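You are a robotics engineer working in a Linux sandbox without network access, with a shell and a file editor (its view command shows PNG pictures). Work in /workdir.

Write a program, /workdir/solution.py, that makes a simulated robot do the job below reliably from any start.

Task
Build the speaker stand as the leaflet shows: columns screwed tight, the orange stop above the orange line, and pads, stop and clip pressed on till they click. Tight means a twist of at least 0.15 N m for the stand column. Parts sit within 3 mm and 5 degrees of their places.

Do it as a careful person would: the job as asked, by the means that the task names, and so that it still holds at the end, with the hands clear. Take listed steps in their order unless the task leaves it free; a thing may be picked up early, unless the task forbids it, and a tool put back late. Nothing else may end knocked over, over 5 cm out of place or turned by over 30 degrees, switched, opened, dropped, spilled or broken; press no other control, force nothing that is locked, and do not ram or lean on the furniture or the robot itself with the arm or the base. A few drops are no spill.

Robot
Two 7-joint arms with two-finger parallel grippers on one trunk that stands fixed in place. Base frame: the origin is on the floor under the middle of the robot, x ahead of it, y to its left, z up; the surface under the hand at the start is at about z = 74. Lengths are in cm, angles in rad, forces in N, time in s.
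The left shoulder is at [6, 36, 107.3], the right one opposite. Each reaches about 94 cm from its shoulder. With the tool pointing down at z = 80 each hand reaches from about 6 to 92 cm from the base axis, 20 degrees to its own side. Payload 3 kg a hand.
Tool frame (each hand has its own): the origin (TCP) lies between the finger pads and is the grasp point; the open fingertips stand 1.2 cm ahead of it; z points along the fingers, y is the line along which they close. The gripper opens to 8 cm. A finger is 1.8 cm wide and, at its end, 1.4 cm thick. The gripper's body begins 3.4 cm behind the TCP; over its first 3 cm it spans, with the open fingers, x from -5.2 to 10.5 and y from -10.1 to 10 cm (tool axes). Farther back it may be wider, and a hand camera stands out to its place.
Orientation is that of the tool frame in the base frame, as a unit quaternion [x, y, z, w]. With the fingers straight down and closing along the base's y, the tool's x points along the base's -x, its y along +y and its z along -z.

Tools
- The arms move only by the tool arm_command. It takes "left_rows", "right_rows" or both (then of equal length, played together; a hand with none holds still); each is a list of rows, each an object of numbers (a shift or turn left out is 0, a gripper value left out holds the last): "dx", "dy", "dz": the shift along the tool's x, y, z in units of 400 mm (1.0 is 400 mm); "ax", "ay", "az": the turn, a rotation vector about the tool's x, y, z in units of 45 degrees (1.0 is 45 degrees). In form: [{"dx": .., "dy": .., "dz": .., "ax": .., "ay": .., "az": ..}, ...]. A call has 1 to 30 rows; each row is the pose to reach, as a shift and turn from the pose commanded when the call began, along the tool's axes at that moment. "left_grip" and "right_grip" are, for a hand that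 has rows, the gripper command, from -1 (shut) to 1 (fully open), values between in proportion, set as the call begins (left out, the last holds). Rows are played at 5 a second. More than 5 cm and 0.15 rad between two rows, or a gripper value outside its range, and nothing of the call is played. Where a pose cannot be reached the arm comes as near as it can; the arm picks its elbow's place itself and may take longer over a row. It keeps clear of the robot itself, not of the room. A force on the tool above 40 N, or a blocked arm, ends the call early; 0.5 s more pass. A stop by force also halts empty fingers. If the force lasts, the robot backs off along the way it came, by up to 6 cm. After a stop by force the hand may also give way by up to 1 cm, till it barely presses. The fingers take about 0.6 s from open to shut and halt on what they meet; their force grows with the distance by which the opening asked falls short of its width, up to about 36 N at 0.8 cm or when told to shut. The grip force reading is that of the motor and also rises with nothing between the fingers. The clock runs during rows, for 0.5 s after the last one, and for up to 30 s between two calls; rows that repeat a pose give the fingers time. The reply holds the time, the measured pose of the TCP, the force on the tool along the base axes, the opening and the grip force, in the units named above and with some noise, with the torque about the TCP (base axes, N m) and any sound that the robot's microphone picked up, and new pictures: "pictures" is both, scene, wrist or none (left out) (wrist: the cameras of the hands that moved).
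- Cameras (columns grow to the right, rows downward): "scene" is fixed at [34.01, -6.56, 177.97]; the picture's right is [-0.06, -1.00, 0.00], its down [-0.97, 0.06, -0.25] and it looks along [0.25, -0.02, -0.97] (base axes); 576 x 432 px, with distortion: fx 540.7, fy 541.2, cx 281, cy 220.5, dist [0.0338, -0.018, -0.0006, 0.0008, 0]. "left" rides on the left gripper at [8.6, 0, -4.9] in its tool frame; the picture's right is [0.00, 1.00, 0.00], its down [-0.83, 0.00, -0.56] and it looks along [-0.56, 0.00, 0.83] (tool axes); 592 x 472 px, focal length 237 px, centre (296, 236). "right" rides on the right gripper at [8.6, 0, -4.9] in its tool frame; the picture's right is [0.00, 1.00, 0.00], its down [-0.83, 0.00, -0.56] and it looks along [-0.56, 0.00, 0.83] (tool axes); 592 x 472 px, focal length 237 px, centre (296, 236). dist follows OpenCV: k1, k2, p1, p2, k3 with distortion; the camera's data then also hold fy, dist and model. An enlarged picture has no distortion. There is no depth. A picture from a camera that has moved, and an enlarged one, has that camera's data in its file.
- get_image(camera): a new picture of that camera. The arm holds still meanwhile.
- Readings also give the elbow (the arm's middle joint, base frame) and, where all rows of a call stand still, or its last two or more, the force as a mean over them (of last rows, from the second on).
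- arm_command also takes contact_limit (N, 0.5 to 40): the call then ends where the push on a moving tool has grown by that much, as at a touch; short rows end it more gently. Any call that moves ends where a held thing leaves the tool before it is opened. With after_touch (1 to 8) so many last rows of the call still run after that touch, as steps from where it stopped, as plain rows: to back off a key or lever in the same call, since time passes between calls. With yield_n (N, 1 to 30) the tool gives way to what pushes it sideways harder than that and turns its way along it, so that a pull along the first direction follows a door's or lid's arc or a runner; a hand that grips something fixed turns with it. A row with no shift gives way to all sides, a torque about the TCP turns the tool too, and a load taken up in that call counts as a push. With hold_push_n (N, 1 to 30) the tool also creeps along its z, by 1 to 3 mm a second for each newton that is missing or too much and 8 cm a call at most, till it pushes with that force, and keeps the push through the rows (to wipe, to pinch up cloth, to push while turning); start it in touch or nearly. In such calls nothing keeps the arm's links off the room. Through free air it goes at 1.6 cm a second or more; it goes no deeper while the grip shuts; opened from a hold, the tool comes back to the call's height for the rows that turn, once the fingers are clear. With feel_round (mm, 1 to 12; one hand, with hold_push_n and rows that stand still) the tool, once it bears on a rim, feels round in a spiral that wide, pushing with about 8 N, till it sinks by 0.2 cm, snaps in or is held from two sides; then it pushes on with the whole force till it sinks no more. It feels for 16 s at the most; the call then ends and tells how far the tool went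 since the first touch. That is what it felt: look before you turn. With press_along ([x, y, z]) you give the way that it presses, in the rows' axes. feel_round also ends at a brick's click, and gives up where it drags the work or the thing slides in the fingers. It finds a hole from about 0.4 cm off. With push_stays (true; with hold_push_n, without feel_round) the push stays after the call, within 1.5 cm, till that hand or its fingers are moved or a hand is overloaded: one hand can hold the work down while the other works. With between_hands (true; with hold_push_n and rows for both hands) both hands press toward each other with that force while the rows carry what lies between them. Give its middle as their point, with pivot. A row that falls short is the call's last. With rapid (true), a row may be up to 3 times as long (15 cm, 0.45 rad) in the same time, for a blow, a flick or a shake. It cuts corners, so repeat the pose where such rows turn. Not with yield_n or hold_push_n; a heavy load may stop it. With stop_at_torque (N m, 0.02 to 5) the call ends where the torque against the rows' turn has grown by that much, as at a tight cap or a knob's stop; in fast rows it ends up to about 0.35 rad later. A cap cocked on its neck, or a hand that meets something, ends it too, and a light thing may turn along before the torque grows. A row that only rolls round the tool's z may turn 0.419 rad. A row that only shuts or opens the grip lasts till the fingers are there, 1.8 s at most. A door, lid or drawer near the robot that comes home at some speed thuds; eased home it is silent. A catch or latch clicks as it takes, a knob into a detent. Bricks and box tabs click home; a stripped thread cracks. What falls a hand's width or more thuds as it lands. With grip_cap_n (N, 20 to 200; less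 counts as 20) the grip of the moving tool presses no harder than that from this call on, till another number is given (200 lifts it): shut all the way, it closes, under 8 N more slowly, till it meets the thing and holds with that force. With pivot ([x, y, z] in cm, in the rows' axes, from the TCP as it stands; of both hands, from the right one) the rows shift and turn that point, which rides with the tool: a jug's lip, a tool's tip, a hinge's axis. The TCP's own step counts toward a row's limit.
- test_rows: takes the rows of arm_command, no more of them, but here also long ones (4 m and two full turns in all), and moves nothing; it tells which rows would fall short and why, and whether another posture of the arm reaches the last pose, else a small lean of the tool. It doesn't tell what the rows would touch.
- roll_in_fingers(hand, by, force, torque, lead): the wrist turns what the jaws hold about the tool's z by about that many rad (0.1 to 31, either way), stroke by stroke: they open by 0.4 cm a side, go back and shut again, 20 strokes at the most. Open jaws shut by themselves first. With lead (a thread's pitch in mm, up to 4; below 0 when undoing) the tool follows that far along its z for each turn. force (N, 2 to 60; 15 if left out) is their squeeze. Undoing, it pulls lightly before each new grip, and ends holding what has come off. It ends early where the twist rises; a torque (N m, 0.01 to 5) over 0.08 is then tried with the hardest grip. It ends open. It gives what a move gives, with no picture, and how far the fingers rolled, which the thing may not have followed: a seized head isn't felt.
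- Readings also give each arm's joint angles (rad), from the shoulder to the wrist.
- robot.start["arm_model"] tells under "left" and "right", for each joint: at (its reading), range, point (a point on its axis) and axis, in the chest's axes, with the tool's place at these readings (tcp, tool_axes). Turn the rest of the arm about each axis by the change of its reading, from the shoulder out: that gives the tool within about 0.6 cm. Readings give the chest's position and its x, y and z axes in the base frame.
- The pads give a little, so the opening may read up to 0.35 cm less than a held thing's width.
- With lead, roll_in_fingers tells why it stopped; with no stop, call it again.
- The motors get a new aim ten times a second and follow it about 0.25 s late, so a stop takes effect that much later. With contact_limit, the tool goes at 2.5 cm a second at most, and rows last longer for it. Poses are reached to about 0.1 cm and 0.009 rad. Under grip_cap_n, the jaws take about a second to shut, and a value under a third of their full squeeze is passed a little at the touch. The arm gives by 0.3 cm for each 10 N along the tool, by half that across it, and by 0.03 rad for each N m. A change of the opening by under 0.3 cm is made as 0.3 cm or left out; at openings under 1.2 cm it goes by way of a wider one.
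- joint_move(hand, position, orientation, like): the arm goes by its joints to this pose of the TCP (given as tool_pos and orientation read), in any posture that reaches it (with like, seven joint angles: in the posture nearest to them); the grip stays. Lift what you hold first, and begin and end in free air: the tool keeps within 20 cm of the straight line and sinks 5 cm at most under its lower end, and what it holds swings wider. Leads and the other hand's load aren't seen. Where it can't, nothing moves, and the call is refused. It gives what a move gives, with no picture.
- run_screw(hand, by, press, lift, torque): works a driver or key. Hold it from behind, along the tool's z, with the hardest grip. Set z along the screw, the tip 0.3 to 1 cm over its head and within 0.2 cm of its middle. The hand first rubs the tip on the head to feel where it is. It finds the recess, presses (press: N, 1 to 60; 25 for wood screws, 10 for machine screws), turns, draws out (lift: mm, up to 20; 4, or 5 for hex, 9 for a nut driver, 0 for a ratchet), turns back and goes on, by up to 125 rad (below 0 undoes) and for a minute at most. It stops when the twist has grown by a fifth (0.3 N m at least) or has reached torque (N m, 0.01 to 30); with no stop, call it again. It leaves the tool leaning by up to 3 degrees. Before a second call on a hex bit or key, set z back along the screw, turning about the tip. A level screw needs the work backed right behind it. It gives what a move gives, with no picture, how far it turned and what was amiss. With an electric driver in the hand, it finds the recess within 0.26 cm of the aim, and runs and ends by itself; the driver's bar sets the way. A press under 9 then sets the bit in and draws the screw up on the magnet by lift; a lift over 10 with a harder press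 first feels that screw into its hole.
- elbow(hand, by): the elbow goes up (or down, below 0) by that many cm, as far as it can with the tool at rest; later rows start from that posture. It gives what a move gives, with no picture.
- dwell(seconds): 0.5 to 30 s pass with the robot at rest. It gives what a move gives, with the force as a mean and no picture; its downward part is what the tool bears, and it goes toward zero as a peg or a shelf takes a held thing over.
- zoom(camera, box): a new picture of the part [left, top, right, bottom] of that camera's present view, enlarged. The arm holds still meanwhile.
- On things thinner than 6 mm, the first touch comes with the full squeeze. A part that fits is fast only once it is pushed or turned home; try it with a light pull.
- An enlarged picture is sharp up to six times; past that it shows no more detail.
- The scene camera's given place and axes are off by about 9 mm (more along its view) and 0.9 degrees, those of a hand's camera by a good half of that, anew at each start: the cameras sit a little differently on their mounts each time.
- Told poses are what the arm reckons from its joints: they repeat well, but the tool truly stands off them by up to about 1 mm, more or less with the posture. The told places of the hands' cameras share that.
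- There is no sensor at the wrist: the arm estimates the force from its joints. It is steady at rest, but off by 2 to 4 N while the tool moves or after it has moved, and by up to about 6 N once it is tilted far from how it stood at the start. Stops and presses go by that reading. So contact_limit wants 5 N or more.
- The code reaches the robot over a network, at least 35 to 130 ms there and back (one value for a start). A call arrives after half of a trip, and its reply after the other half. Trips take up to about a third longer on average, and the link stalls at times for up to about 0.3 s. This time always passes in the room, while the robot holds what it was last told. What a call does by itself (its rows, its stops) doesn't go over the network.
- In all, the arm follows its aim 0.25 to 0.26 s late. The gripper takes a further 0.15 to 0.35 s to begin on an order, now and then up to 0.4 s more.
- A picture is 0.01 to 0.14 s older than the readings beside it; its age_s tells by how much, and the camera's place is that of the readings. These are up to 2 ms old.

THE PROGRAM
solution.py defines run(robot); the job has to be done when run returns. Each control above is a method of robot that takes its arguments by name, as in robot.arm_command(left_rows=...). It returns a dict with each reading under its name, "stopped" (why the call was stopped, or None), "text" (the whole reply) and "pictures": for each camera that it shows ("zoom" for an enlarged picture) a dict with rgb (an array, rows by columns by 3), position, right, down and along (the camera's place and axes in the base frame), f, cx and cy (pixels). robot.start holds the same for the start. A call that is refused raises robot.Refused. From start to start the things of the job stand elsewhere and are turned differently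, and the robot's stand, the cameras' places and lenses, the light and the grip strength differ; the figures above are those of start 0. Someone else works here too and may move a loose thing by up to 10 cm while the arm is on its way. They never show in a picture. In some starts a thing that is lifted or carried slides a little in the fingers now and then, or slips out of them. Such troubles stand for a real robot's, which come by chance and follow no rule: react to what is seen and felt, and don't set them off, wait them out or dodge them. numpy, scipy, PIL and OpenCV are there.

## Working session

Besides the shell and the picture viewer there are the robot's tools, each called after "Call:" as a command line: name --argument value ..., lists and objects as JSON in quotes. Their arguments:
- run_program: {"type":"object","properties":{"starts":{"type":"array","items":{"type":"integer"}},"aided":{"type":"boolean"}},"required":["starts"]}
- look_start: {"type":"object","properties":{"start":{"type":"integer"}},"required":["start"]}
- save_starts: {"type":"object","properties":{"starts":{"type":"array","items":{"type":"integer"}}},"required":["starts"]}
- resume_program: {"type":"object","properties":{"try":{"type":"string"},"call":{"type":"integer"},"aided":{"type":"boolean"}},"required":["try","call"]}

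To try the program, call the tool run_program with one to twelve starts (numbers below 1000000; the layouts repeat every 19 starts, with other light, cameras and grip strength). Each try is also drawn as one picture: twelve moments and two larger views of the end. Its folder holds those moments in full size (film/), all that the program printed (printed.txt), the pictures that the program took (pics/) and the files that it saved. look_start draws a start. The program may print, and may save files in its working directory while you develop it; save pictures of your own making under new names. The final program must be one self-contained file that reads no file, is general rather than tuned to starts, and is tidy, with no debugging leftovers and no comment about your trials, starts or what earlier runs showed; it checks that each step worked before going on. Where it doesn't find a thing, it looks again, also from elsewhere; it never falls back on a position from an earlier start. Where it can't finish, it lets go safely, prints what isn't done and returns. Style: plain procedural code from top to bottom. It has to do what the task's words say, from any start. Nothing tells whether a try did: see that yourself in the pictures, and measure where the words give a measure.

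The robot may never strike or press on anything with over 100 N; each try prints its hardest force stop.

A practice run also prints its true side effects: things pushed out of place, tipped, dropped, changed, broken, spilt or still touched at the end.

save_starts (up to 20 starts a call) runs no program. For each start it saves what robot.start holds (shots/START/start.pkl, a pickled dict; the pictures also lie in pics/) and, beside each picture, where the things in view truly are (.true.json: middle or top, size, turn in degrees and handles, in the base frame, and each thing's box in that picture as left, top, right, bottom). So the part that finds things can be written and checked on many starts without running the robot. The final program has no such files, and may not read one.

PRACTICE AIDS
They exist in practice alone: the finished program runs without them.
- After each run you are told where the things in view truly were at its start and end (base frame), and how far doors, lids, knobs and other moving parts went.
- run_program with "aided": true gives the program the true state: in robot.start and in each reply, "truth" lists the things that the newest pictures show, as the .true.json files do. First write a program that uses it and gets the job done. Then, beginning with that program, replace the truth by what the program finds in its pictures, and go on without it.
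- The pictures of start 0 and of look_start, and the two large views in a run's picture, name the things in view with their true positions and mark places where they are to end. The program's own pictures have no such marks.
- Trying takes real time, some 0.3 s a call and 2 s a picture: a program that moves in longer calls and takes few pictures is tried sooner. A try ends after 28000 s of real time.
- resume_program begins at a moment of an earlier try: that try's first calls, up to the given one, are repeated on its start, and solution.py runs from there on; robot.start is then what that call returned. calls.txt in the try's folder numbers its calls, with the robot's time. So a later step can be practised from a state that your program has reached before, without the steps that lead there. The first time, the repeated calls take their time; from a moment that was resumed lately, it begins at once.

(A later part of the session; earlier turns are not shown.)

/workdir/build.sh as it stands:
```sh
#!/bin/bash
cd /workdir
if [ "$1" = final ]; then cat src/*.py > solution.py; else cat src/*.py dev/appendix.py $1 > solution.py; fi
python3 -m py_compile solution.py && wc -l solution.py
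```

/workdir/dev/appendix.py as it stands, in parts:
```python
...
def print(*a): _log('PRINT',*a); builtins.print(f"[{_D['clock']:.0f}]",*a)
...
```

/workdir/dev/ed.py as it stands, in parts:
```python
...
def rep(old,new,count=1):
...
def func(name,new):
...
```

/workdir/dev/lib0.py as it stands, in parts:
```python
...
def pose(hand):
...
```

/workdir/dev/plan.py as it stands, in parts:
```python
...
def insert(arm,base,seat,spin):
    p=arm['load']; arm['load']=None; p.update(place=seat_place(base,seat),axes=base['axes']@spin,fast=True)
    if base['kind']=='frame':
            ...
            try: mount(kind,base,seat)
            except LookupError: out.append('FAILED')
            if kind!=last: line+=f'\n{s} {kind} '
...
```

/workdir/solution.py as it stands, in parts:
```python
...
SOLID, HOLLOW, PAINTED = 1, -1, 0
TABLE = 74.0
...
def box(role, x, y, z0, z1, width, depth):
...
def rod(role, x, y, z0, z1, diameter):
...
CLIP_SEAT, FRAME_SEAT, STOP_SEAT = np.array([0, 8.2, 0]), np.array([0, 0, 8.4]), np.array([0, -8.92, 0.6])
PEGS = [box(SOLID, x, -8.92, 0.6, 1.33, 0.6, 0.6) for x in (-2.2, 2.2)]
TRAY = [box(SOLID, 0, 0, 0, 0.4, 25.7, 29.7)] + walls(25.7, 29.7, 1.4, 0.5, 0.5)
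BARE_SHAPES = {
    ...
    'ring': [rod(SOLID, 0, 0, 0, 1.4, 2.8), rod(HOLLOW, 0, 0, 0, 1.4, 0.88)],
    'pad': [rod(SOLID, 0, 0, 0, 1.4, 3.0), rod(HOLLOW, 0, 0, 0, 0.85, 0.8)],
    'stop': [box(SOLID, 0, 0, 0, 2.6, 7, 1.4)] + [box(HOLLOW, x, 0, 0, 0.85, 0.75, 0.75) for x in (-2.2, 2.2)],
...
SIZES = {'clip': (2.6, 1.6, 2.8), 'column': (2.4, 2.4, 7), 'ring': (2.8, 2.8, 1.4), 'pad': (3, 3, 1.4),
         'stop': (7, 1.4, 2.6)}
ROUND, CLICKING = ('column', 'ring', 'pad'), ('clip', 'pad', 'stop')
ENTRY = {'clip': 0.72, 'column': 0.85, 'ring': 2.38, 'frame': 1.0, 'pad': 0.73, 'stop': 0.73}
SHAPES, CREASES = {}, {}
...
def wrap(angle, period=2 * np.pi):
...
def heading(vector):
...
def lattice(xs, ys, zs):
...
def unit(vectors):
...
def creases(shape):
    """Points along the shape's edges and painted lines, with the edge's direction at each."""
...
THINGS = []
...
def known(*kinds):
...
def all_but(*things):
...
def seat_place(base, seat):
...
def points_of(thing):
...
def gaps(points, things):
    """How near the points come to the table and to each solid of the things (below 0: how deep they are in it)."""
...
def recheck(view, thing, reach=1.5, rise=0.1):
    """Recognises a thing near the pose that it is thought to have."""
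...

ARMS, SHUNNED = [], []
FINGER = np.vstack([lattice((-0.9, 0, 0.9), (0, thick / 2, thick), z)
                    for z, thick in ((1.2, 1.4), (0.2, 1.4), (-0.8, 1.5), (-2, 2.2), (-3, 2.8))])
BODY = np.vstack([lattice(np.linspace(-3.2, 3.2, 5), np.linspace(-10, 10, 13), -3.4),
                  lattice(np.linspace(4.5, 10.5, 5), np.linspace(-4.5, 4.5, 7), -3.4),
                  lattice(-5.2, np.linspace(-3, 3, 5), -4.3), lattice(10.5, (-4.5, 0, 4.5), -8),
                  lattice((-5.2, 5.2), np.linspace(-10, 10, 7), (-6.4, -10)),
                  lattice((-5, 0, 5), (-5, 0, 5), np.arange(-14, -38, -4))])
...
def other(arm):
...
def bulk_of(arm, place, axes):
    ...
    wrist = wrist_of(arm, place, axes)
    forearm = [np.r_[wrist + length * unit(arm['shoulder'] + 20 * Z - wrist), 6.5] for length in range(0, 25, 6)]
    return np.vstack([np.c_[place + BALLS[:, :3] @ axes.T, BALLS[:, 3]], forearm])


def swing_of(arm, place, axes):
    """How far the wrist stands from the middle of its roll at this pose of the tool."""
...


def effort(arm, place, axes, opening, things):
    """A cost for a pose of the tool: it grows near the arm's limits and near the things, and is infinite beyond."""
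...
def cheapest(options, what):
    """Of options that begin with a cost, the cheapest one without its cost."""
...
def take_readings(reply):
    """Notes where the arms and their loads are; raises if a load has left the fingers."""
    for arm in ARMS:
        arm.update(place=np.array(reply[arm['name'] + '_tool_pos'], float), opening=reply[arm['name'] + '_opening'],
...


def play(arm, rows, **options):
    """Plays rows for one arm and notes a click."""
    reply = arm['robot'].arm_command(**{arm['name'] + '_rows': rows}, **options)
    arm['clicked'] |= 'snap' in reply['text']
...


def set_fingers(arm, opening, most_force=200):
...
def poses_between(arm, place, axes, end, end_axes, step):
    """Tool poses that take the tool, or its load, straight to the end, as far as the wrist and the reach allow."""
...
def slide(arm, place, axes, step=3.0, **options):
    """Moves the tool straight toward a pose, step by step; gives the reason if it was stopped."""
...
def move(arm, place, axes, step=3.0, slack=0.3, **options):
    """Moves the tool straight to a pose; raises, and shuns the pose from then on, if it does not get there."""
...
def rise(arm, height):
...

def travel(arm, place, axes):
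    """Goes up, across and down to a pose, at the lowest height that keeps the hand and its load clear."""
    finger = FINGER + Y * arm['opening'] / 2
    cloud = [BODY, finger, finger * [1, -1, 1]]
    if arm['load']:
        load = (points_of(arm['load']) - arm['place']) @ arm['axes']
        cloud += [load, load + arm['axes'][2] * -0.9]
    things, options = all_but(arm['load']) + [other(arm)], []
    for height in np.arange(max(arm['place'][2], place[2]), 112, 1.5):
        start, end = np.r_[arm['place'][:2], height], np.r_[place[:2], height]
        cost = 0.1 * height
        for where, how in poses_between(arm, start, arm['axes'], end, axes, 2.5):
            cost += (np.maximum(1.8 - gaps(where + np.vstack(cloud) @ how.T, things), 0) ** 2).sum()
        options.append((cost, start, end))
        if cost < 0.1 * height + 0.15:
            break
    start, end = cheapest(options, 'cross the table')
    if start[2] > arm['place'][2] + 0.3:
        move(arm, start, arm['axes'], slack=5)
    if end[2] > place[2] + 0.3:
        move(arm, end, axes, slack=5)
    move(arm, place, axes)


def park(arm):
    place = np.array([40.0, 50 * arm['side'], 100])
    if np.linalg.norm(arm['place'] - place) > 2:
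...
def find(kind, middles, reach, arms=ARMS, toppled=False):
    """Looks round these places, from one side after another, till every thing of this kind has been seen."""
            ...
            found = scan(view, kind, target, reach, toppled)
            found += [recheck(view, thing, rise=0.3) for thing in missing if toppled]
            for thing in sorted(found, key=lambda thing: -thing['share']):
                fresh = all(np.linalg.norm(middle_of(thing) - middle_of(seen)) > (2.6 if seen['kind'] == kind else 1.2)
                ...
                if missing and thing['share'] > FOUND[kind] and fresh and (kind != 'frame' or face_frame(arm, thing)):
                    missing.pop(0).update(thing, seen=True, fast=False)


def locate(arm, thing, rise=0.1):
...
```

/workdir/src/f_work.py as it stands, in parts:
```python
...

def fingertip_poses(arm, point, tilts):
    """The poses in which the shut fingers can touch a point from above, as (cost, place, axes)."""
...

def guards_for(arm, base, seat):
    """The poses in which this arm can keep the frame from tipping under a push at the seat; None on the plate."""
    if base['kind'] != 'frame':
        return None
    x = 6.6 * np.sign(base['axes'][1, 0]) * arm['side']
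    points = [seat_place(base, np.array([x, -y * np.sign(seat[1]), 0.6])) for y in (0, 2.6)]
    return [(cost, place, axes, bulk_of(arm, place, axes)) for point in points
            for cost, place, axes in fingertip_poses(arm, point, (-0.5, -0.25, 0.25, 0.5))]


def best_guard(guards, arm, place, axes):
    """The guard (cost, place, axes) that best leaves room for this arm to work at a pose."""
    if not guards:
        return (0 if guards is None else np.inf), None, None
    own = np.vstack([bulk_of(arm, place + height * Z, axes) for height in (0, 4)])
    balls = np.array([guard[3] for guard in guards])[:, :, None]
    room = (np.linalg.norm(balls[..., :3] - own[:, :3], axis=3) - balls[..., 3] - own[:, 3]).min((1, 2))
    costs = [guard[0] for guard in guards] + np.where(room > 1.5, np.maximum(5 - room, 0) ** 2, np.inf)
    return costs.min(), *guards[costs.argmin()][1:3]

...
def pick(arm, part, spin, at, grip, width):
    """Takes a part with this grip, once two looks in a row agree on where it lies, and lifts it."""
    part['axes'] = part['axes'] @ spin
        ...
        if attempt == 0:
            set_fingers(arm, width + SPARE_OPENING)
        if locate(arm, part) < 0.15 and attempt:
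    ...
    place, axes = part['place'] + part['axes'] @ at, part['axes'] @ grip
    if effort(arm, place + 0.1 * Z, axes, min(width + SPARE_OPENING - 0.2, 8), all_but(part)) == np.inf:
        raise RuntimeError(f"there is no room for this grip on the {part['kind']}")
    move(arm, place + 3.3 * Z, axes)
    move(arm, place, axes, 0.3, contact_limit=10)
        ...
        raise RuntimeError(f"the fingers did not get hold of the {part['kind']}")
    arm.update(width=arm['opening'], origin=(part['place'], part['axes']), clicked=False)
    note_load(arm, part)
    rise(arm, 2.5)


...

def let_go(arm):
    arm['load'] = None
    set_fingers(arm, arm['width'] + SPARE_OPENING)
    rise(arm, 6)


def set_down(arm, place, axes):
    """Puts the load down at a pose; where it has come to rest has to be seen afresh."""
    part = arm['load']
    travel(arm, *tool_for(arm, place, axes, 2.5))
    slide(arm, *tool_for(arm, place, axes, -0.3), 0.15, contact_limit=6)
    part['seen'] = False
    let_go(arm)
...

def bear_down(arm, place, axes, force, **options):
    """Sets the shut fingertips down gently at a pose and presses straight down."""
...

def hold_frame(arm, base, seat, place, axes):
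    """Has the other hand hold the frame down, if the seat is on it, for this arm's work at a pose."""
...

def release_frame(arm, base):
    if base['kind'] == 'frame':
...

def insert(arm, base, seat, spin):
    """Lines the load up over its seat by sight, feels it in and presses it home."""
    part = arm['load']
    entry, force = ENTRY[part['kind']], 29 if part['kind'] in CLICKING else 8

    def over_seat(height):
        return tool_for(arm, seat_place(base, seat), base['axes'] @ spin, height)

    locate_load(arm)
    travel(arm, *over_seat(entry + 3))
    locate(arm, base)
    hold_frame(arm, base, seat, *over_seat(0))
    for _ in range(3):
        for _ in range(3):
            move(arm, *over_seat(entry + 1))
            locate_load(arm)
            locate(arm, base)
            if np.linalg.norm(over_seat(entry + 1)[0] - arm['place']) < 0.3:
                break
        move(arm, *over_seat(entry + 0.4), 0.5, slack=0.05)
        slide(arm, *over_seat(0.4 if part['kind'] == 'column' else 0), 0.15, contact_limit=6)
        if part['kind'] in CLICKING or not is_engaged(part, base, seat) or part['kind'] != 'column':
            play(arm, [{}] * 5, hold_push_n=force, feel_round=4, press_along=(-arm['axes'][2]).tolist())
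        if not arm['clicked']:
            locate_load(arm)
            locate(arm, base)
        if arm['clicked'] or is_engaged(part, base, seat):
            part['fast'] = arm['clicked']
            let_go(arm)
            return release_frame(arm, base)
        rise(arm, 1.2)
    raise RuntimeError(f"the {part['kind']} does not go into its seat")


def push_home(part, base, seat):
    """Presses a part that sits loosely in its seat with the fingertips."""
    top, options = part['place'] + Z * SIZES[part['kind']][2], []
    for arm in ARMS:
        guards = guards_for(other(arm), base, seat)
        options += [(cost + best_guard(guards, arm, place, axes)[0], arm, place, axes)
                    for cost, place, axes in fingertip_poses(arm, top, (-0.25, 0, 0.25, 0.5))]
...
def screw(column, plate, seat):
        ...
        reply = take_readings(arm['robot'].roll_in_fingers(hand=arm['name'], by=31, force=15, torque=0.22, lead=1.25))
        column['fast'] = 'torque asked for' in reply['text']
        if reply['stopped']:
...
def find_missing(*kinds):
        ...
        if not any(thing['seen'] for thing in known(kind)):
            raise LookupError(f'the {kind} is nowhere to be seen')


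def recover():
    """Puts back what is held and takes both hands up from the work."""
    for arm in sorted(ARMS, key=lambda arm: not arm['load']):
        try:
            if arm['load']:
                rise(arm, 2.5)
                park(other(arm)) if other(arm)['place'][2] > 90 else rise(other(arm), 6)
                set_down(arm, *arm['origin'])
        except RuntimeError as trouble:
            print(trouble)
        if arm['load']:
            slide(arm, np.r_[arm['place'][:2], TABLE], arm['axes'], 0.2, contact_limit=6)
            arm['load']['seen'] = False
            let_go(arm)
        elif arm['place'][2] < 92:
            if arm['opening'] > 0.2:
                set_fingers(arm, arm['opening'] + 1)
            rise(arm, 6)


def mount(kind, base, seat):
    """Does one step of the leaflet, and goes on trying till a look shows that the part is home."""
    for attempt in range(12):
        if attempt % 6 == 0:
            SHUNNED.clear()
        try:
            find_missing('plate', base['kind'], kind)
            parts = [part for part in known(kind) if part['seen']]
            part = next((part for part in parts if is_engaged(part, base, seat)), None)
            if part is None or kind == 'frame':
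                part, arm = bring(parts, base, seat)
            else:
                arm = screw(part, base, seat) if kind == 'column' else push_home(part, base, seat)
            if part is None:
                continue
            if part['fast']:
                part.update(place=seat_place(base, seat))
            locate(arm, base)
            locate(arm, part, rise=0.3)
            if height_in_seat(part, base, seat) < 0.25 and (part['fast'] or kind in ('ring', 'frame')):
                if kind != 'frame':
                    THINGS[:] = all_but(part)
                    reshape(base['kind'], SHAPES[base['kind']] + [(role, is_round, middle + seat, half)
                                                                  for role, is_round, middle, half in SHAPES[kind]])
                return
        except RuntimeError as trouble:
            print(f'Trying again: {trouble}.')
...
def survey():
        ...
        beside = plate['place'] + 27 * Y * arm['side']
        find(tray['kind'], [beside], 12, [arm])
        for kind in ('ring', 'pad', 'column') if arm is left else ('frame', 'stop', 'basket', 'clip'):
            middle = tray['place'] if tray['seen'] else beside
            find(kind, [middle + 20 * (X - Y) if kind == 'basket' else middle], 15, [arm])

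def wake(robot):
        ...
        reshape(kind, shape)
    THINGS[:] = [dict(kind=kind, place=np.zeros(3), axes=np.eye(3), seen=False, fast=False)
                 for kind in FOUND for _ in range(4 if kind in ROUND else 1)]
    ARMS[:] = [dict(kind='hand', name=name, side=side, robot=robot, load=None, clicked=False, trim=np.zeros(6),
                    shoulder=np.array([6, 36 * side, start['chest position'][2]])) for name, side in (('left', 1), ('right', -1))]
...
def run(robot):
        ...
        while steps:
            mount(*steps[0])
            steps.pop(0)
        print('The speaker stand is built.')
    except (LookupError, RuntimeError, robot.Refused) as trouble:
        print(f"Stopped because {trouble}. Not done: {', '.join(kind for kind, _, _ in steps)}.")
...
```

```bash
cd /workdir; dev/ctx.sh 015_start0 '#464 PRINT' 22 2 220;  dev/ctx.sh 015_start0 'passed its' 8 14 220
```

```text
1139.6 #444. r 1  [66.0, -46.37, 83.0] yaw -0 tilt -0.00 F [-1.8, -2.3, -0.1] o 4.62 
1139.6 #445    see frame v123 share 0.84 moved [0.01, 0.01, -0.01] err [0.01, -0.1, -0.01] dyaw -0.0 tilt 0.1/0
1140.7 #446. r 1  [65.98, -46.36, 80.36] yaw -0 tilt -0.00 F [-0.5, -2.4, -1.1] o 4.62 
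1143.7 #447. r 12 {cl: 10} [66.05, -46.37, 77.03] yaw 0 tilt -0.00 F [-0.2, -2.7, -1.7] o 4.62 
1145.5 #448. r 1 grip -1.0 [66.03, -46.38, 77.04] yaw 0 tilt 0.01 F [-1.6, -3.6, -0.8] o 3.47 
1146.5 #449. r 2  [65.98, -46.3, 79.51] yaw 0 tilt 0.01 F [-0.5, -2.1, -5.0] o 3.47 
1146.5 #450    held frame v124 shares [0.72, 0.46, 0.71, 0.18] moved [0.09, -0.14, -0.06] offset [0.04, 6.64, 1.21] err [-0.03, -0.06, 0.08] dyaw 0.1 tilt 0.2/0
1148.2 #451. r 4  [65.95, -46.39, 89.08] yaw 0 tilt 0.01 F [0.5, -3.1, -3.9] o 3.47 
1153.2 #452. r 22  [72.96, -5.55, 89.17] yaw 159 tilt 0.01 F [0.0, -5.0, -2.9] o 3.47 
1153.2 #453    see plate v125 share 0.69 moved [0.11, 0.16, 0.05] err [0.08, -0.01, 0.04] dyaw 0.6 tilt 0.2/0
1154.4 #454. r 1  [73.0, -5.37, 87.09] yaw 160 tilt 0.01 F [1.3, -3.8, -3.2] o 3.47 
1154.4 #455    held frame v126 shares [0.78, 0.35, 0.25, 0.25] moved [0.12, 0.24, 0.05] offset [0.16, 6.89, 1.25] err [-0.0, -0.1, 0.02] dyaw -0.2 tilt 0.2/0
1154.4 #456    see plate v127 share 0.74 moved [-0.02, 0.0, 0.01] err [0.06, -0.01, 0.05] dyaw 0.7 tilt 0.2/0
1155.9 #457. r 1  [72.81, -5.05, 87.04] yaw 160 tilt 0.01 F [1.4, -4.3, -4.3] o 3.47 
1155.9 #458    held frame v128 shares [0.78, 0.78, 0.46, 0.28] moved [-0.0, -0.0, 0.04] offset [0.16, 6.89, 1.29] err [0.01, -0.08, -0.05] dyaw -0.2 tilt 0.2/0
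1155.9 #459    see plate v129 share 0.76 moved [0.01, -0.0, -0.03] err [0.07, -0.01, 0.02] dyaw 0.7 tilt 0.2/0
1157.5 #460. r 2  [72.82, -5.04, 86.5] yaw 160 tilt 0.01 F [-0.1, -3.9, -2.7] o 3.47 
1158.3 #461. r 1  [72.84, -5.15, 86.51] yaw 160 tilt 0.01 F [-0.5, -3.6, -3.1] o 3.47 
1159.1 #462. r 1  [72.89, -5.1, 86.52] yaw 159 tilt 0.01 F [-1.1, -3.8, -3.4] o 3.47 
1161.7 #463. r 10 {cl: 6} [72.86, -5.11, 85.12] yaw 160 tilt 0.01 F [-2.5, -4.8, -3.8] o 3.47 
1161.7 #463    seat frame [-0.02, 0.01, 0.0] tilt 0.1 
1171.3 #464. r 5 {push: 8, 'feel_round': 4} [73.49, -4.76, 86.67] yaw 159 tilt 0.02 F [-0.5, -2.4, -0.4] o 0.0 ['went: [0.61, 0.33, 1.6]', 'the held thing left the tool']
1171.3 #464 PRINT Trying again: the frame slipped out of the fingers.
1172.9 #465. r 5  [73.46, -4.73, 92.64] yaw 159 tilt 0.02 F [-0.3, -2.5, -1.3] o 0.0 
1174.5 #466. r 3  [73.43, -4.8, 101.46] yaw 159 tilt 0.02 F [-0.5, -2.8, -0.6] o 0.0 
1665.0 #762. l 12 {push: 14, 'push_stays': True} [71.0, -4.13, 85.89] yaw -90 tilt -0.50 F [-0.5, 0.9, 13.6] o 0.0 
1666.0 #763. r 1  [79.63, -14.41, 88.67] yaw 71 tilt -0.27 F [0.1, -3.9, -2.2] o 1.32 
1666.0 #764    held stop v201 shares [0.94, 0.91, 0.93, 0.48] moved [-0.0, -0.01, 0.01] offset [0.42, -0.01, 2.53] err [0.02, 0.04, -0.08] dyaw 0.0 tilt 0.1/0
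1666.0 #765    see frame v202 share 0.77 moved [-0.07, -0.03, -0.02] err [0.01, -0.16, -0.03] dyaw 0.3 tilt 0.2/0
1667.4 #766. r 2  [79.55, -14.44, 88.1] yaw 70 tilt -0.27 F [-0.6, -4.0, -0.8] o 1.32 
1668.2 #767. r 1  [79.46, -14.53, 88.06] yaw 70 tilt -0.27 F [-1.6, -2.4, -1.8] o 1.32 
1669.0 #768. r 1  [79.53, -14.54, 87.96] yaw 70 tilt -0.28 F [-1.5, -2.8, -2.5] o 1.32 
1670.5 #769. r 7 {cl: 6} [79.53, -14.53, 87.75] yaw 70 tilt -0.28 F [-1.0, -3.1, -3.0] o 1.32 ['TOUCH']
1671.4 #770. r 5 {push: 29, 'feel_round': 4} [79.6, -14.48, 87.77] yaw 70 tilt -0.28 F [-0.8, -3.2, -3.4] o 1.37 ['the force on the tool passed its limit at 103 N ']
1671.4 #771    held stop v203 shares [0.9, 0.53, 0.9, 0.32] moved [-0.06, -0.05, -0.26] offset [0.36, -0.05, 2.27] err [0.05, 0.01, -0.01] dyaw -0.1 tilt 2.4/3
1671.4 #772    see frame v204 share 0.75 moved [-0.04, -0.05, 0.03] err [-0.03, -0.11, -0.0] dyaw -0.3 tilt 0.3/0
1671.4 #772    seat stop [0.08, -0.13, 1.08] tilt 2.6 
1672.5 #773. r 1  [79.59, -14.53, 88.95] yaw 70 tilt -0.28 F [-0.6, -2.6, -3.8] o 1.37
1674.1 #774. r 1  [79.38, -14.52, 88.34] yaw 70 tilt -0.32 F [-0.5, -2.1, -1.5] o 1.37
1674.1 #775    held stop v205 shares [0.91, 0.89, 0.92, 0.46] moved [0.05, 0.02, -0.04] offset [0.41, -0.04, 2.23] err [0.01, -0.03, -0.01] dyaw -0.2 tilt 0.5/1
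1674.1 #776    see frame v206 share 0.71 moved [-0.02, 0.0, -0.01] err [-0.05, -0.11, -0.02] dyaw -0.4 tilt 0.2/0
1675.5 #777. r 2  [79.43, -14.55, 87.83] yaw 70 tilt -0.33 F [-0.1, -2.3, -1.7] o 1.37
1677.2 #778. r 1  [79.42, -14.64, 87.83] yaw 70 tilt -0.33 F [-0.6, -2.0, -2.2] o 1.37
1677.9 #779. r 1  [79.41, -14.63, 87.81] yaw 70 tilt -0.33 F [-0.7, -1.9, -2.2] o 1.37
1680.2 #780. r 8 {cl: 6} [79.44, -14.49, 86.76] yaw 70 tilt -0.33 F [-2.0, -3.7, 2.7] o 1.37
1687.9 #781. r 5 {push: 29, 'feel_round': 4} [79.58, -14.41, 86.65] yaw 71 tilt -0.33 F [-6.1, -3.1, 4.3] o 1.37 ['went: [0.11, 0.09, -0.11]', 'heard: snap', 'SANK']
1689.2 #782. r 1 grip -0.39 [79.67, -14.42, 86.53] yaw 71 tilt -0.33 F [-2.7, -3.3, 1.5] o 2.46
1690.8 #783. r 5  [79.6, -14.43, 92.54] yaw 71 tilt -0.33 F [-0.7, -3.6, -1.0] o 2.46
```

```bash
cd /workdir; dev/ctx.sh 015_start0 '#617' 0 14 200; grep -h "feel_round" runs/01[345]*/out.txt | grep "n': 29" | grep -v snap | sed -e 's/the \(right\|left\) tool went since the first touch//' | cut -c1-260;  grep -h "snap" runs/01[345]*/out.txt | grep -v feel_round | cut -c1-220
```

```text
1426.4 #617. l 1  [81.26, -7.71, 88.26] yaw 165 tilt 0.50 F [1.3, -2.2, -1.7] o 0.0 
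1429.1 #618. l 11 {cl: 6} [81.28, -7.6, 87.44] yaw 165 tilt 0.49 F [-0.7, -2.3, -0.7] o 0.0 ['TOUCH']
1432.1 #619. l 12 {push: 30} [81.32, -7.63, 87.3] yaw 165 tilt 0.51 F [-12.2, 5.1, 30.2] o 0.0 ['heard: snap']
1433.8 #620. l 5  [81.36, -7.66, 91.09] yaw 165 tilt 0.49 F [1.3, -1.5, -0.2] o 0.0 
1435.2 #621. r 4  [66.5, -16.61, 90.15] yaw 45 tilt -0.51 F [-1.6, -3.9, -0.4] o 0.0 
1435.2 #622    see frame v168 share 0.66 moved [0.04, 0.0, 0.03] err [-0.08, -0.12, 0.01] dyaw -0.8 tilt 0.5/0
1435.2 #623    see pad v169 share 0.81 moved [0.05, -0.04, -0.03] err [-0.09, -0.16, -0.01] tilt 0.3/0
1435.2 #623    seat pad [0.01, 0.02, -0.04] tilt 0.7 
1435.2 #623 DONE pad
1435.2 #623 MOUNT pad [61.1, -14.8, 84.4] real 2092 cpu 165
1435.2 #623   plan take the pad 6.8 right [58.9, 7.1, 74.5] yaw 75 tilt 0.00 -> yaw 40 tilt -0.00 w 3.0
1438.5 #624. l 3  [81.34, -7.6, 99.94] yaw 165 tilt 0.49 F [0.8, -2.0, -0.7] o 0.0 
1443.7 #625. l 23  [49.77, 36.66, 99.92] yaw -46 tilt 0.11 F [-1.2, -2.5, -1.0] o 0.0 
1445.7 #626. l 7  [40.1, 50.06, 100.03] yaw -0 tilt 0.00 F [0.7, -1.1, -1.3] o 0.0 
1448.1 #627. r 9  [58.95, 7.06, 90.0] yaw 75 tilt 0.01 F [0.5, -4.8, -0.1] o 0.0 
1396.2 #595       . l 5 {'hold_push_n': 29, 'feel_round': 4} [80.59, -7.33, 86.06] yaw 161 tilt 0.56 F [-0.9, 0.1, 1.3] o 2.88 [': [-0.05, 0.04, -0.04]', 'it sank and bears again, or is held from two sides']
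1671.4 #770       . r 5 {'hold_push_n': 29, 'feel_round': 4} [79.6, -14.48, 87.77] yaw 70 tilt -0.28 F [-0.8, -3.2, -3.4] o 1.37 ['stops so far: 1, the hardest at 103 N', 'the force on the tool passed its limit at 103 N (the readings are from after the stop)']
 566.5 #220       . r 5 {'hold_push_n': 29, 'feel_round': 4} [74.63, -20.36, 78.44] yaw -21 tilt -0.00 F [0.4, 2.2, 0.7] o 2.58 [': [0.11, -0.33, -0.04]', 'it sank and bears again, or is held from two sides']
 581.7 #231       . r 5 {'hold_push_n': 29, 'feel_round': 4} [73.86, -19.7, 77.84] yaw -20 tilt 0.00 F [-0.9, 0.5, 2.7] o 2.55 [': [-0.66, 0.22, -0.59]', 'it sank and bears again, or is held from two sides']
 605.4 #242       . r 5 {'hold_push_n': 29, 'feel_round': 4} [73.04, -20.18, 77.72] yaw -21 tilt -0.02 F [0.6, -5.4, 8.6] o 2.58 [': [-1.28, -0.32, -0.5]']
 687.2 #283       . r 5 {'hold_push_n': 29, 'feel_round': 4} [74.02, -19.63, 77.94] yaw -21 tilt -0.25 F [-0.1, -1.3, 1.1] o 2.62 [': [-0.34, 0.13, -0.45]', 'stops so far: 1, the hardest at 40 N', 'the force on the tool passed its limit at 40 N (the readings a
1432.1 #619       . l 12 {'hold_push_n': 30} [81.32, -7.63, 87.3] yaw 165 tilt 0.51 F [-12.2, 5.1, 30.2] o 0.0 ['heard: snap']
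```

```bash
cd /workdir/dev; cat > q.py <<'EOF'
from ol import *
import re
L=dict(name='left',side=1,shoulder=np.array([6,36,107.3])); R=dict(name='right',side=-1,shoulder=np.array([6,-36,107.3]))
def room(l,r):
    a=bulk_of(L,np.array(l[0]),down(np.radians(l[1]),l[2])); b=bulk_of(R,np.array(r[0]),down(np.radians(r[1]),r[2]))
    d=np.linalg.norm(a[:,None,:3]-b[:,:3],axis=2)-a[:,None,3]-b[:,3]; i=np.unravel_index(d.argmin(),d.shape); return round(d.min(),1),tuple(map(int,i))
for f in sorted(glob.glob('/workdir/runs/01[345]*/out.txt')):
    P={}; ok=[]
    for l in open(f):
        m=re.search(r'\. ([lr]) \d+ .*?(\[[-\d., ]+\]) yaw (\S+) tilt (\S+)',l)
        if m:
            P[m.group(1)]=(eval(m.group(2)),float(m.group(3)),float(m.group(4)))
            if len(P)==2:
                r=room(P['l'],P['r'])
                if 'meet' in l: print(f[14:26],l[:14],'MEET',r)
                elif r[0]<4: ok.append(r)
    print(f[14:26],'ok',sorted(set(ok))[:8])
EOF
python3 q.py
```

```text
013_start2/o ok []
013_start9/o ok []
014_start2/o ok []
014_start6/o ok []
014_start8/o ok []
014_start9/o ok []
015_start0/o 1316.1 #551    MEET (np.float64(3.4), (12, 4))
015_start0/o 1316.9 #552    MEET (np.float64(3.4), (12, 4))
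015_start0/o 1317.7 #553    MEET (np.float64(3.4), (12, 4))
015_start0/o 1628.9 #740    MEET (np.float64(4.0), (0, 9))
015_start0/o ok [(np.float64(3.2), (0, 9)), (np.float64(3.2), (4, 5)), (np.float64(3.3), (12, 4)), (np.float64(3.4), (4, 5)), (np.float64(3.5), (9, 8)), (np.float64(3.5), (12, 4)), (np.float64(3.6), (4, 5)), (np.float64(3.7), (4, 5))]
015_start1/o 1095.0 #448    MEET (np.float64(7.1), (0, 13))
015_start1/o ok [(np.float64(2.8), (4, 12)), (np.float64(3.8), (4, 9))]
015_start14/  992.6 #429    MEET (np.float64(6.9), (0, 12))
015_start14/ ok [(np.float64(3.9), (5, 0))]
015_start17/ 1116.3 #493    MEET (np.float64(4.5), (13, 4))
015_start17/ 1117.1 #494    MEET (np.float64(4.5), (13, 4))
015_start17/ 1117.8 #495    MEET (np.float64(4.5), (13, 4))
015_start17/ ok [(np.float64(1.6), (0, 9)), (np.float64(2.0), (0, 9)), (np.float64(3.8), (9, 0))]
015_start3/o 1210.7 #502    MEET (np.float64(6.5), (13, 4))
015_start3/o 1353.8 #591    MEET (np.float64(4.0), (0, 9))
015_start3/o ok []
015_start8/o 1611.5 #670    MEET (np.float64(5.5), (5, 12))
015_start8/o 1747.5 #759    MEET (np.float64(4.0), (0, 9))
015_start8/o ok [(np.float64(2.7), (0, 9)), (np.float64(2.9), (5, 0)), (np.float64(3.1), (5, 0)), (np.float64(3.2), (5, 0)), (np.float64(3.2), (8, 0)), (np.float64(3.3), (5, 0)), (np.float64(3.7), (9, 0)), (np.float64(3.8), (5, 0))]
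```

```bash
cd /workdir; mkdir -p old/v4; cp src/*.py old/v4/; cat dev/ed.py; cd dev; cat > e7.py <<'EOF'
from ed import *
import re
rep("TRAY = [box(SOLID, 0, 0, 0, 0.4, 25.7, 29.7)]","TRAY = [box(SOLID, 0, 0, -0.15, 0.4, 25.2, 29.2)]")
rep("""            found += [recheck(view, thing, rise=0.3) for thing in missing if toppled]
""","""            found += [recheck(view, thing, rise=0.3) for thing in missing if toppled and abs(thing['axes'][2]).max() > 0.99]
""")
rep("missing.pop(0).update(thing, seen=True, fast=False)","missing.pop(0).update(thing, seen=True)")
rep("ARMS, SHUNNED = [], []\n","ARMS, SHUNNED, STEP = [], [], {'fast': False}\n")
rep("unit(arm['shoulder'] + 20 * Z - wrist), 6.5]","unit(arm['shoulder'] + 20 * Z - wrist), 8.5]")
func('swing_of','''def room_between(balls, others):
    """The least distance from each set of balls to the other balls."""
    balls = balls[..., None, :]
    return (np.linalg.norm(balls[..., :3] - others[:, :3], axis=-1) - balls[..., 3] - others[:, 3]).min((-1, -2))


def swing_of(arm, place, axes):
    """How far the wrist stands from the middle of its roll at this pose of the tool."""
    return wrap(heading(axes[:, 1]) - np.pi / 2 - heading(place - arm['shoulder']) + arm['side'] * np.pi / 4)
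''')
rep('''    """Notes where the arms and their loads are; raises if a load has left the fingers."""
''','''    """Notes a click and where the arms and their loads are; raises if a load has left the fingers."""
    STEP['fast'] |= 'snap' in reply['text']
''')
func('play','''def play(arm, rows, **options):
    return take_readings(arm['robot'].arm_command(**{arm['name'] + '_rows': rows}, **options))
''')
func('set_fingers','''def set_fingers(arm, opening, most_force=200, rows=1, **options):
    options[arm['name'] + '_grip'] = float(np.clip(opening / 4 - 1, -1, 1))
    play(arm, [{}] * rows, grip_cap_n=most_force, **options)
''')
func('travel','''def travel(arm, place, axes):
    """Goes up, across and down to a pose, at the lowest height that keeps the arm and its load clear."""
    finger = FINGER + Y * arm['opening'] / 2
    cloud = [BODY, finger, finger * [1, -1, 1]]
    if arm['load']:
        load = (points_of(arm['load']) - arm['place']) @ arm['axes']
        cloud += [load, load + arm['axes'][2] * -0.9]
    things, options = all_but(arm['load']), []
    neighbour = bulk_of(other(arm), other(arm)['place'], other(arm)['axes'])
    for height in np.arange(max(arm['place'][2], place[2]), 112, 1.5):
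        start, end = np.r_[arm['place'][:2], height], np.r_[place[:2], height]
        across = poses_between(arm, start, arm['axes'], end, axes, 2.5)
        whole = across + [(np.r_[where[:2], z], how) for where, how in ((arm['place'], arm['axes']), (place, axes))
                          for z in np.arange(height, where[2], -2.5)]
        room = np.r_[np.concatenate([gaps(where + np.vstack(cloud) @ how.T, things) for where, how in across]),
                     0.5 * room_between(np.array([bulk_of(arm, *pose) for pose in whole]), neighbour) + 0.3]
        options.append((0.1 * height + (np.maximum(1.8 - room, 0) ** 2).sum(), start, end))
        if options[-1][0] < 0.1 * height + 0.15:
            break
    start, end = cheapest(options, 'cross the table')
    if start[2] > arm['place'][2] + 0.3:
        move(arm, start, arm['axes'], slack=5)
    if end[2] > place[2] + 0.3:
        move(arm, end, axes, slack=5)
    move(arm, place, axes)
''')
func('fingertip_poses','')
func('guards_for','''def guards_for(arm, base, seat):
    """The poses in which this arm can grip the frame, so that a push at the seat does not tip it; None on the plate."""
    if base['kind'] != 'frame':
        return None
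    far, guards = -np.sign(seat[1]), []
    bars = [((x, 8.41 * far, 0.3), 0, 0) for x in (-2.5, 0, 2.5)] + [((x, 2 * far, 0.3), np.pi / 2, 5) for x in (-6.75, 6.75)]
    for point, yaw, cost in bars:
        for flip, tilt, _ in lattice((0, np.pi), (-0.75, -0.5, -0.25, 0, 0.25, 0.5), 0):
            axes = down(heading(base['axes'][:, 0]) + yaw + flip, tilt)
            place = seat_place(base, np.array(point)) - 0.3 * axes[:, 2]
            guards.append((cost + effort(arm, place, axes, 4.7, THINGS), place, axes, bulk_of(arm, place, axes)))
    return [guard for guard in guards if guard[0] < np.inf]
''')
func('best_guard','''def best_guard(guards, arm, place, axes):
    """The guard (cost, place, axes) that best leaves room for this arm to work at a pose."""
    if not guards:
        return (0 if guards is None else np.inf), None, None
    own = np.vstack([bulk_of(arm, place + height * Z, axes) for height in (-2, 0, 4)])
    room = room_between(np.array([guard[3] for guard in guards]), own)
    costs = [guard[0] for guard in guards] + np.where(room > 1.5, np.maximum(5 - room, 0) ** 2, np.inf)
    return costs.min(), *guards[costs.argmin()][1:3]
''')
rep("Takes a part with this grip, once two looks in a row agree on where it lies, and lifts it.","Takes hold of a part with this grip, once two looks in a row agree on where it lies.")
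rep("""all_but(part)) == np.inf:
        raise""","""all_but(part)) == np.inf:
        SHUNNED.append((arm['name'], place, axes))
        raise""")
rep("""    arm.update(width=arm['opening'], origin=(part['place'], part['axes']), clicked=False)
    note_load(arm, part)
    rise(arm, 2.5)
""","""    arm.update(width=arm['opening'], origin=(part['place'], part['axes']))
    STEP['fast'] = False
    note_load(arm, part)
""")
func('let_go','''def let_go(arm):
    """Opens the fingers a little and draws the hand up."""
    arm['load'] = None
    set_fingers(arm, arm['opening'] + SPARE_OPENING)
    rise(arm, 6)
''')
rep("""    part = arm['load']
    travel(arm, *tool_for(arm, place, axes, 2.5))
""","""    part = arm['load']
    rise(arm, 2.5)
    travel(arm, *tool_for(arm, place, axes, 2.5))
""")
func('bear_down','')
func('hold_frame','''def hold_frame(arm, frame, seat, place, axes):
    """Has the other hand grip the frame, out of the way of this arm's work at a pose."""
    helper = other(arm)
    place, axes = cheapest([best_guard(guards_for(helper, frame, seat), arm, place, axes)], 'hold the frame')
    set_fingers(helper, 4.7)
    travel(helper, place + 4 * Z, axes)
    move(helper, place + 2.2 * Z, axes)
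    move(helper, place, axes, 0.3, contact_limit=8)
    set_fingers(helper, 0, rows=8, yield_n=3)
    if not 2.8 < helper['opening'] < 3.7:
        SHUNNED.append((helper['name'], place, axes))
        raise RuntimeError('the fingers did not get hold of the frame')
''')
func('release_frame','''def push(arm, force, rows=5, **options):
    play(arm, [{}] * rows, hold_push_n=force, press_along=(-arm['axes'][2]).tolist(), **options)
''')
func('insert','''def insert(arm, base, seat, spin):
    """Lines the load up over its seat by sight, feels it in and presses it home."""
    part = arm['load']
    kind, entry = part['kind'], ENTRY[part['kind']]
    lowest = 0.4 if kind == 'column' else 0

    def over_seat(height):
        return tool_for(arm, seat_place(base, seat), base['axes'] @ spin, height)

    def look_again():
        locate_load(arm)
        locate(arm, base)

    if not is_engaged(part, base, seat):
        rise(arm, 2.5)
        locate_load(arm)
        travel(arm, *over_seat(entry + 3))
        locate(arm, base)
    if base['kind'] == 'frame':
        hold_frame(arm, base, seat, *over_seat(0))
    for _ in range(3):
        if not is_engaged(part, base, seat):
            for _ in range(3):
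                move(arm, *over_seat(entry + 1))
                look_again()
                if np.linalg.norm(over_seat(entry + 1)[0] - arm['place']) < 0.3:
                    break
            move(arm, *over_seat(entry + 0.4), 0.5, slack=0.05)
        slide(arm, *over_seat(lowest), 0.15, contact_limit=6)
        if kind in CLICKING or height_in_seat(part, base, seat) > (0.7 if kind == 'column' else 0.15):
            push(arm, 30 if kind in CLICKING else 8, feel_round=4)
        if kind in CLICKING and not STEP['fast'] and is_engaged(part, base, seat):
            push(arm, 30, 12)
            push(arm, 2, 12)
        if not STEP['fast']:
            look_again()
        if STEP['fast'] or is_engaged(part, base, seat):
            let_go(arm)
            if base['kind'] == 'frame':
                let_go(other(arm))
            return
        rise(arm, 1.2)
    raise RuntimeError(f'the {kind} does not go into its seat')
''')
func('push_home','')
rep("column['fast'] = 'torque asked for' in reply['text']","STEP['fast'] = 'torque asked for' in reply['text']")
func('recover','''def recover():
    """Takes both hands up from the work and puts back what is held."""
    for arm in sorted(ARMS, key=lambda arm: not arm['load']):
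        try:
            if arm['load']:
                rise(arm, 2.5)
            elif arm['place'][2] < 92:
                let_go(arm)
        except RuntimeError as trouble:
            print(trouble)
    for arm in ARMS:
        try:
            if arm['load']:
                park(other(arm))
                set_down(arm, *arm['origin'])
        except RuntimeError as trouble:
            print(trouble)
        if arm['load']:
            part, arm['load'] = arm['load'], None
            part['seen'] = False
            slide(arm, np.r_[arm['place'][:2], TABLE], arm['axes'], 0.2, contact_limit=6)
            let_go(arm)
''')
func('mount','''def mount(kind, base, seat):
    """Does one step of the leaflet, and goes on trying till a look shows that the part is home."""
    STEP['fast'] = False
    for attempt in range(14):
        if attempt % 7 == 0:
            SHUNNED.clear()
        try:
            find_missing('plate', base['kind'], kind)
            parts = [part for part in known(kind) if part['seen']]
            part = next((part for part in parts if is_engaged(part, base, seat)), None)
            if part and height_in_seat(part, base, seat) < 0.25 and (STEP['fast'] or kind in ('ring', 'frame')):
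                return join(part, base, seat)
            if part and kind == 'column':
                arm = screw(part, base, seat)
            else:
                part, arm = bring([part] if part else parts, base, seat)
            if part:
                if STEP['fast']:
                    part.update(place=seat_place(base, seat))
                locate(arm, base)
                locate(arm, part, rise=0.3)
        except RuntimeError as trouble:
            print(f'Trying again: {trouble}.')
            recover()
    raise Unfinished(f'the {kind} would not go home')
''')
func('reshape','''class Unfinished(Exception):
    """The job cannot go on."""


def reshape(kind, shape):
    SHAPES[kind], CREASES[kind] = shape, creases(shape)


def join(part, base, seat):
    """From now on a small part counts as a piece of the thing that it sits on."""
    if part['kind'] in SIZES:
        THINGS[:] = all_but(part)
        reshape(base['kind'], SHAPES[base['kind']] + [(role, is_round, middle + seat, half)
                                                      for role, is_round, middle, half in SHAPES[part['kind']]])
''')
rep("raise LookupError(","raise Unfinished(",2)
rep("except (LookupError, RuntimeError","except (Unfinished, RuntimeError")
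rep("seen=False, fast=False)","seen=False)")
rep("load=None, clicked=False, trim","load=None, trim")
rep("""        find(tray['kind'], [beside], 12, [arm])
""","""        find(tray['kind'], [beside], 12, [arm])
        if tray['seen']:
            tray['place'][2] = TABLE
""")
rep("""            mount(*steps[0])
            steps.pop(0)
""","""            mount(*steps[0])
            if steps.pop(0)[1] is frame and frame['place'][2] > seat_place(plate, FRAME_SEAT)[2] + 0.35:
                steps.insert(0, ('frame', plate, FRAME_SEAT))
""")
rep("'pad': [rod(SOLID, 0, 0, 0, 1.4, 3.0)","'pad': [rod(SOLID, 0, 0, 0, 1.4, 2.96)")
EOF
python3 e7.py; cd ..; grep -n "clicked\|\['fast'\]\|LookupError" src/*.py; ./build.sh final; python3 -m pyflakes solution.py; grep -n -B3 -A3 "^def guards_for\|^def hold_frame\|^def screw" src/f_work.py
```

```text
import glob
def rep(old,new,count=1):
    hits=[f for f in sorted(glob.glob('/workdir/src/*.py')) if old in open(f).read()]
    assert len(hits)==1 and (count==0 or open(hits[0]).read().count(old)==count),(hits,old[:70])
    s=open(hits[0]).read(); open(hits[0],'w').write(s.replace(old,new))
def func(name,new):
    import re
    hits=[f for f in sorted(glob.glob('/workdir/src/*.py')) if f'\ndef {name}(' in open(f).read()]
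    assert len(hits)==1,(name,hits)
    s=open(hits[0]).read(); i=s.index(f'\ndef {name}(')+1; m=re.search(r'\n\n\n(?=\S)',s[i:]); j=i+m.start() if m else len(s.rstrip('\n'))
    open(hits[0],'w').write(s[:i]+new.strip('\n')+s[j:] if new.strip() else s[:i]+s[j:].lstrip('\n'))
src/d_arms.py:84:    STEP['fast'] |= 'snap' in reply['text']
src/f_work.py:86:    STEP['fast'] = False
src/f_work.py:196:        if kind in CLICKING and not STEP['fast'] and is_engaged(part, base, seat):
src/f_work.py:199:        if not STEP['fast']:
src/f_work.py:201:        if STEP['fast'] or is_engaged(part, base, seat):
src/f_work.py:227:        STEP['fast'] = 'torque asked for' in reply['text']
src/f_work.py:305:    STEP['fast'] = False
src/f_work.py:313:            if part and height_in_seat(part, base, seat) < 0.25 and (STEP['fast'] or kind in ('ring', 'frame')):
src/f_work.py:320:                if STEP['fast']:
1139 solution.py
18-    return grips
19-
20-
21:def guards_for(arm, base, seat):
22-    """The poses in which this arm can grip the frame, so that a push at the seat does not tip it; None on the plate."""
23-    if base['kind'] != 'frame':
24-        return None
--
144-    return height_in_seat(part, base, seat) < ENTRY[part['kind']] - (0.15 if part['kind'] == 'column' else 0.3)
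145-
146-
147:def hold_frame(arm, frame, seat, place, axes):
148-    """Has the other hand grip the frame, out of the way of this arm's work at a pose."""
149-    helper = other(arm)
150-    place, axes = cheapest([best_guard(guards_for(helper, frame, seat), arm, place, axes)], 'hold the frame')
--
207-    raise RuntimeError(f'the {kind} does not go into its seat')
208-
209-
210:def screw(column, plate, seat):
211-    """Turns a column that stands in its insert till the twist is a good deal more than the 0.15 N m asked for."""
212-    def grasp():
213-        return seat_place(plate, seat) + Z * (6.75 + np.clip(column['place'][2] - plate['place'][2], 0, 0.55))
python3.13: No module named pyflakes
```

```bash
cd /workdir/dev; cat > e8.py <<'EOF'
from ed import *
rep("""    if not is_engaged(part, base, seat):
        rise(arm, 2.5)
""","""    if is_engaged(part, base, seat):
        spin = turn(Z * heading(base['axes'].T @ part['axes'][:, 0]))
    else:
        rise(arm, 2.5)
""")
EOF
python3 e8.py; sed -i "s/axes=base\['axes'\]@spin,fast=True)/axes=base['axes']@spin); STEP['fast']=True/; s/except LookupError: out/except (LookupError,Unfinished): out/" plan.py; cd ..; (python3 dev/plan.py pad,stop 0 1 2 3 4 5 6 7 8 9 > /tmp/p1.txt 2>&1 &) ; timeout 560 python3 dev/plan.py pad,stop 10 11 12 13 14 15 16 17 18 > /tmp/p2.txt 2>&1; sleep 15; cat /tmp/p1.txt /tmp/p2.txt | cut -c1-330
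```

```text
0 pad [5 r 93/0.00>115/0.00 w3 G2 -110/-0.25]1s [7 l -57/0.00>-75/-0.26 down[ 0. 22.]][7 l -60/-0.00>-75/-0.26 down[ 0. 22.]][7 l -60/-0.00>-75/-0.26 down[ 0. 22.]][7 l -60/-0.00>-75/-0.26 down[ 0. 22.]][7 l -60/-0.00>-75/-0.26FAILED28s [19 r 33/-0.26>55/-0.26 w3 G12 160/0.25]1s [5 l -102/-0.26>-65/-0.26 w3 G0 70/0.00]1s 
0 stop [8 r 90/0.00>150/0.26 down[-6. 22.]][7 l -30/-0.26>-75/-0.00 down[-6. 22.]][7 l -75/0.00>-75/0.26 down[-6. 22.]][7 l -75/0.00>-75/0.26 down[-6. 22.]][7 l -75/0.00>-75/0.26FAILED10s 
1 pad [7 r 139/-0.26>133/-0.26 w3 G1 -92/-0.25]2s [5 r 94/0.00>43/0.00 w3 G2 -92/-0.25]1s [5 l -71/-0.26>-137/-0.26 w3 G0 88/0.00]1s [10 l -101/-0.26>-62/-0.26 w3 G4 88/-0.25]1s 
1 stop [23 r 7/0.52>-2/0.52 w7 G11 -92/-0.25]0s 
2 pad [9 r 136/-0.26>133/-0.26 w3 G2 -77/-0.25]1s [6 r 91/0.00>58/0.00 w3 G2 -77/-0.25]1s [6 l -59/-0.26>-122/-0.26 w3 G0 103/0.00]1s [15 l -104/-0.26>-47/-0.26 w3 G9 103/-0.25]1s 
2 stop [26 r -92/-0.52>103/-0.52 w1 G14 -77/-0.25]0s 
3 pad [5 r 90/-0.26>112/-0.26 w3 G0 -113/0.00]1s [10 l -60/-0.26>-143/-0.26 w3 G2 67/-0.25]1s [17 r 45/-0.26>37/-0.26 w3 G8 -113/-0.25]1s [5 l -105/-0.26>-68/-0.26 w3 G0 67/0.00]1s 
3 stop [14 r 0/-0.26>157/-0.26 w7 G2 -113/0.00]0s 
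4 pad [6 r 133/-0.26>132/-0.26 w3 G0 -93/0.00]2s [5 l -62/0.00>-138/0.00 w3 G2 87/-0.25]1s [5 r 88/-0.26>42/-0.26 w3 G0 -93/0.00]1s [8 l -107/-0.26>-48/-0.26 w3 G3 87/-0.25]1s 
4 stop [24 r -3/0.52>177/0.52 w7 G11 -93/-0.25]0s 
10 pad [7 r 135/-0.26>124/-0.26 w3 G1 -86/-0.25]2s [5 l -90/0.00>-131/0.00 w3 G2 94/-0.25]1s [6 r 90/-0.26>49/-0.26 w3 G1 -86/0.00]1s [10 l -60/-0.26>-56/-0.26 w3 G4 94/-0.25]1s 
10 stop [20 r 0/-0.26>4/-0.26 w7 G10 -86/-0.25]0s 
11 pad [9 r 132/-0.26>153/-0.26 w3 G3 -72/-0.25]2s [5 r 87/0.00>63/0.00 w3 G2 -72/-0.25]1s [5 l -63/-0.26>-117/-0.26 w3 G0 108/0.00]1s [17 l -108/-0.26>-57/-0.26 w3 G10 108/-0.25]1s 
11 stop [14 r 2/-0.26>18/-0.26 w7 G4 -72/-0.25]0s 
12 pad [7 r 136/-0.26>142/-0.26 w3 G1 -83/-0.25]2s [5 r 106/0.00>52/0.00 w3 G2 -83/-0.25]1s [5 l -104/-0.26>-128/-0.26 w3 G0 97/0.00]1s [8 l -104/-0.26>-38/-0.26 w3 G3 97/-0.25]1s 
12 stop [15 r 177/-0.52>7/-0.52 w7 G1 -83/0.00]0s 
13 pad [7 r 135/-0.26>134/-0.26 w3 G1 -91/-0.25]1s [7 l -75/0.00>-136/0.00 w3 G2 89/-0.25]1s [8 r 90/0.00>44/0.00 w3 G5 -91/-0.25]1s [9 l -60/-0.26>-46/-0.26 w3 G4 89/-0.25]1s 
13 stop [9 r 93/0.26>75/0.00 down[ 0. 24.]][23 r 75/-0.52>89/-0.52 w1 G14 -91/-0.25]1s 
14 pad [7 r 129/-0.26>140/-0.26 w3 G1 -85/-0.25]2s [5 l -66/0.00>-130/0.00 w3 G2 95/-0.25]1s [5 r 99/-0.26>50/-0.26 w3 G0 -85/0.00]1s [8 l -111/-0.26>-40/-0.26 w3 G3 95/-0.25]1s 
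14 stop [19 r -176/-0.52>5/-0.52 w7 G6 -85/-0.25]0s 
15 pad [7 r 132/-0.26>151/-0.26 w3 G1 -74/-0.25]2s [5 r 102/0.00>61/0.00 w3 G2 -74/-0.25]1s [5 l -63/-0.26>-119/-0.26 w3 G0 106/0.00]1s [11 l -108/-0.26>-44/-0.26 w3 G5 106/-0.25]1s 
15 stop [15 r -2/-0.26>16/-0.26 w7 G5 -74/-0.25]0s 
16 pad [7 r 90/-0.26>142/-0.26 w3 G1 -83/-0.25]1s [5 l -60/0.00>-128/0.00 w3 G2 97/-0.25]1s [8 r -60/-0.26>52/-0.26 w3 G1 -83/0.00]1s [8 l -60/-0.26>-38/-0.26 w3 G3 97/-0.25]0s 
16 stop [24 r 178/0.52>-173/0.52 w7 G10 -83/-0.25]0s 
17 pad [5 r 91/0.00>107/0.00 w3 G2 -118/-0.25]2s [7 l -59/-0.26>-163/-0.26 w3 G1 62/-0.25]1s [12 r 136/-0.26>32/-0.26 w3 G6 -118/-0.25]1s [5 l -104/-0.26>-73/-0.26 w3 G0 62/0.00]1s 
17 stop [27 l -180/0.52>152/0.52 w7 G10 62/-0.25]0s 
18 pad [7 r 92/-0.26>127/-0.26 w3 G1 -98/-0.25]1s [34 l -73/0.52>142/0.52 w3 G19 82/-0.50]1s [14 r 107/-0.26>37/-0.26 w3 G9 -8/0.00]1s [8 l -103/-0.26>-53/-0.26 w3 G3 82/-0.25]1s 
18 stop [6 r 92/0.00>135/0.26 down[-5. 20.]][5 l -45/-0.26>-75/-0.00 down[-5. 20.]][24 l -75/-0.52>-98/-0.52 w1 G14 82/-0.25]4s 
```

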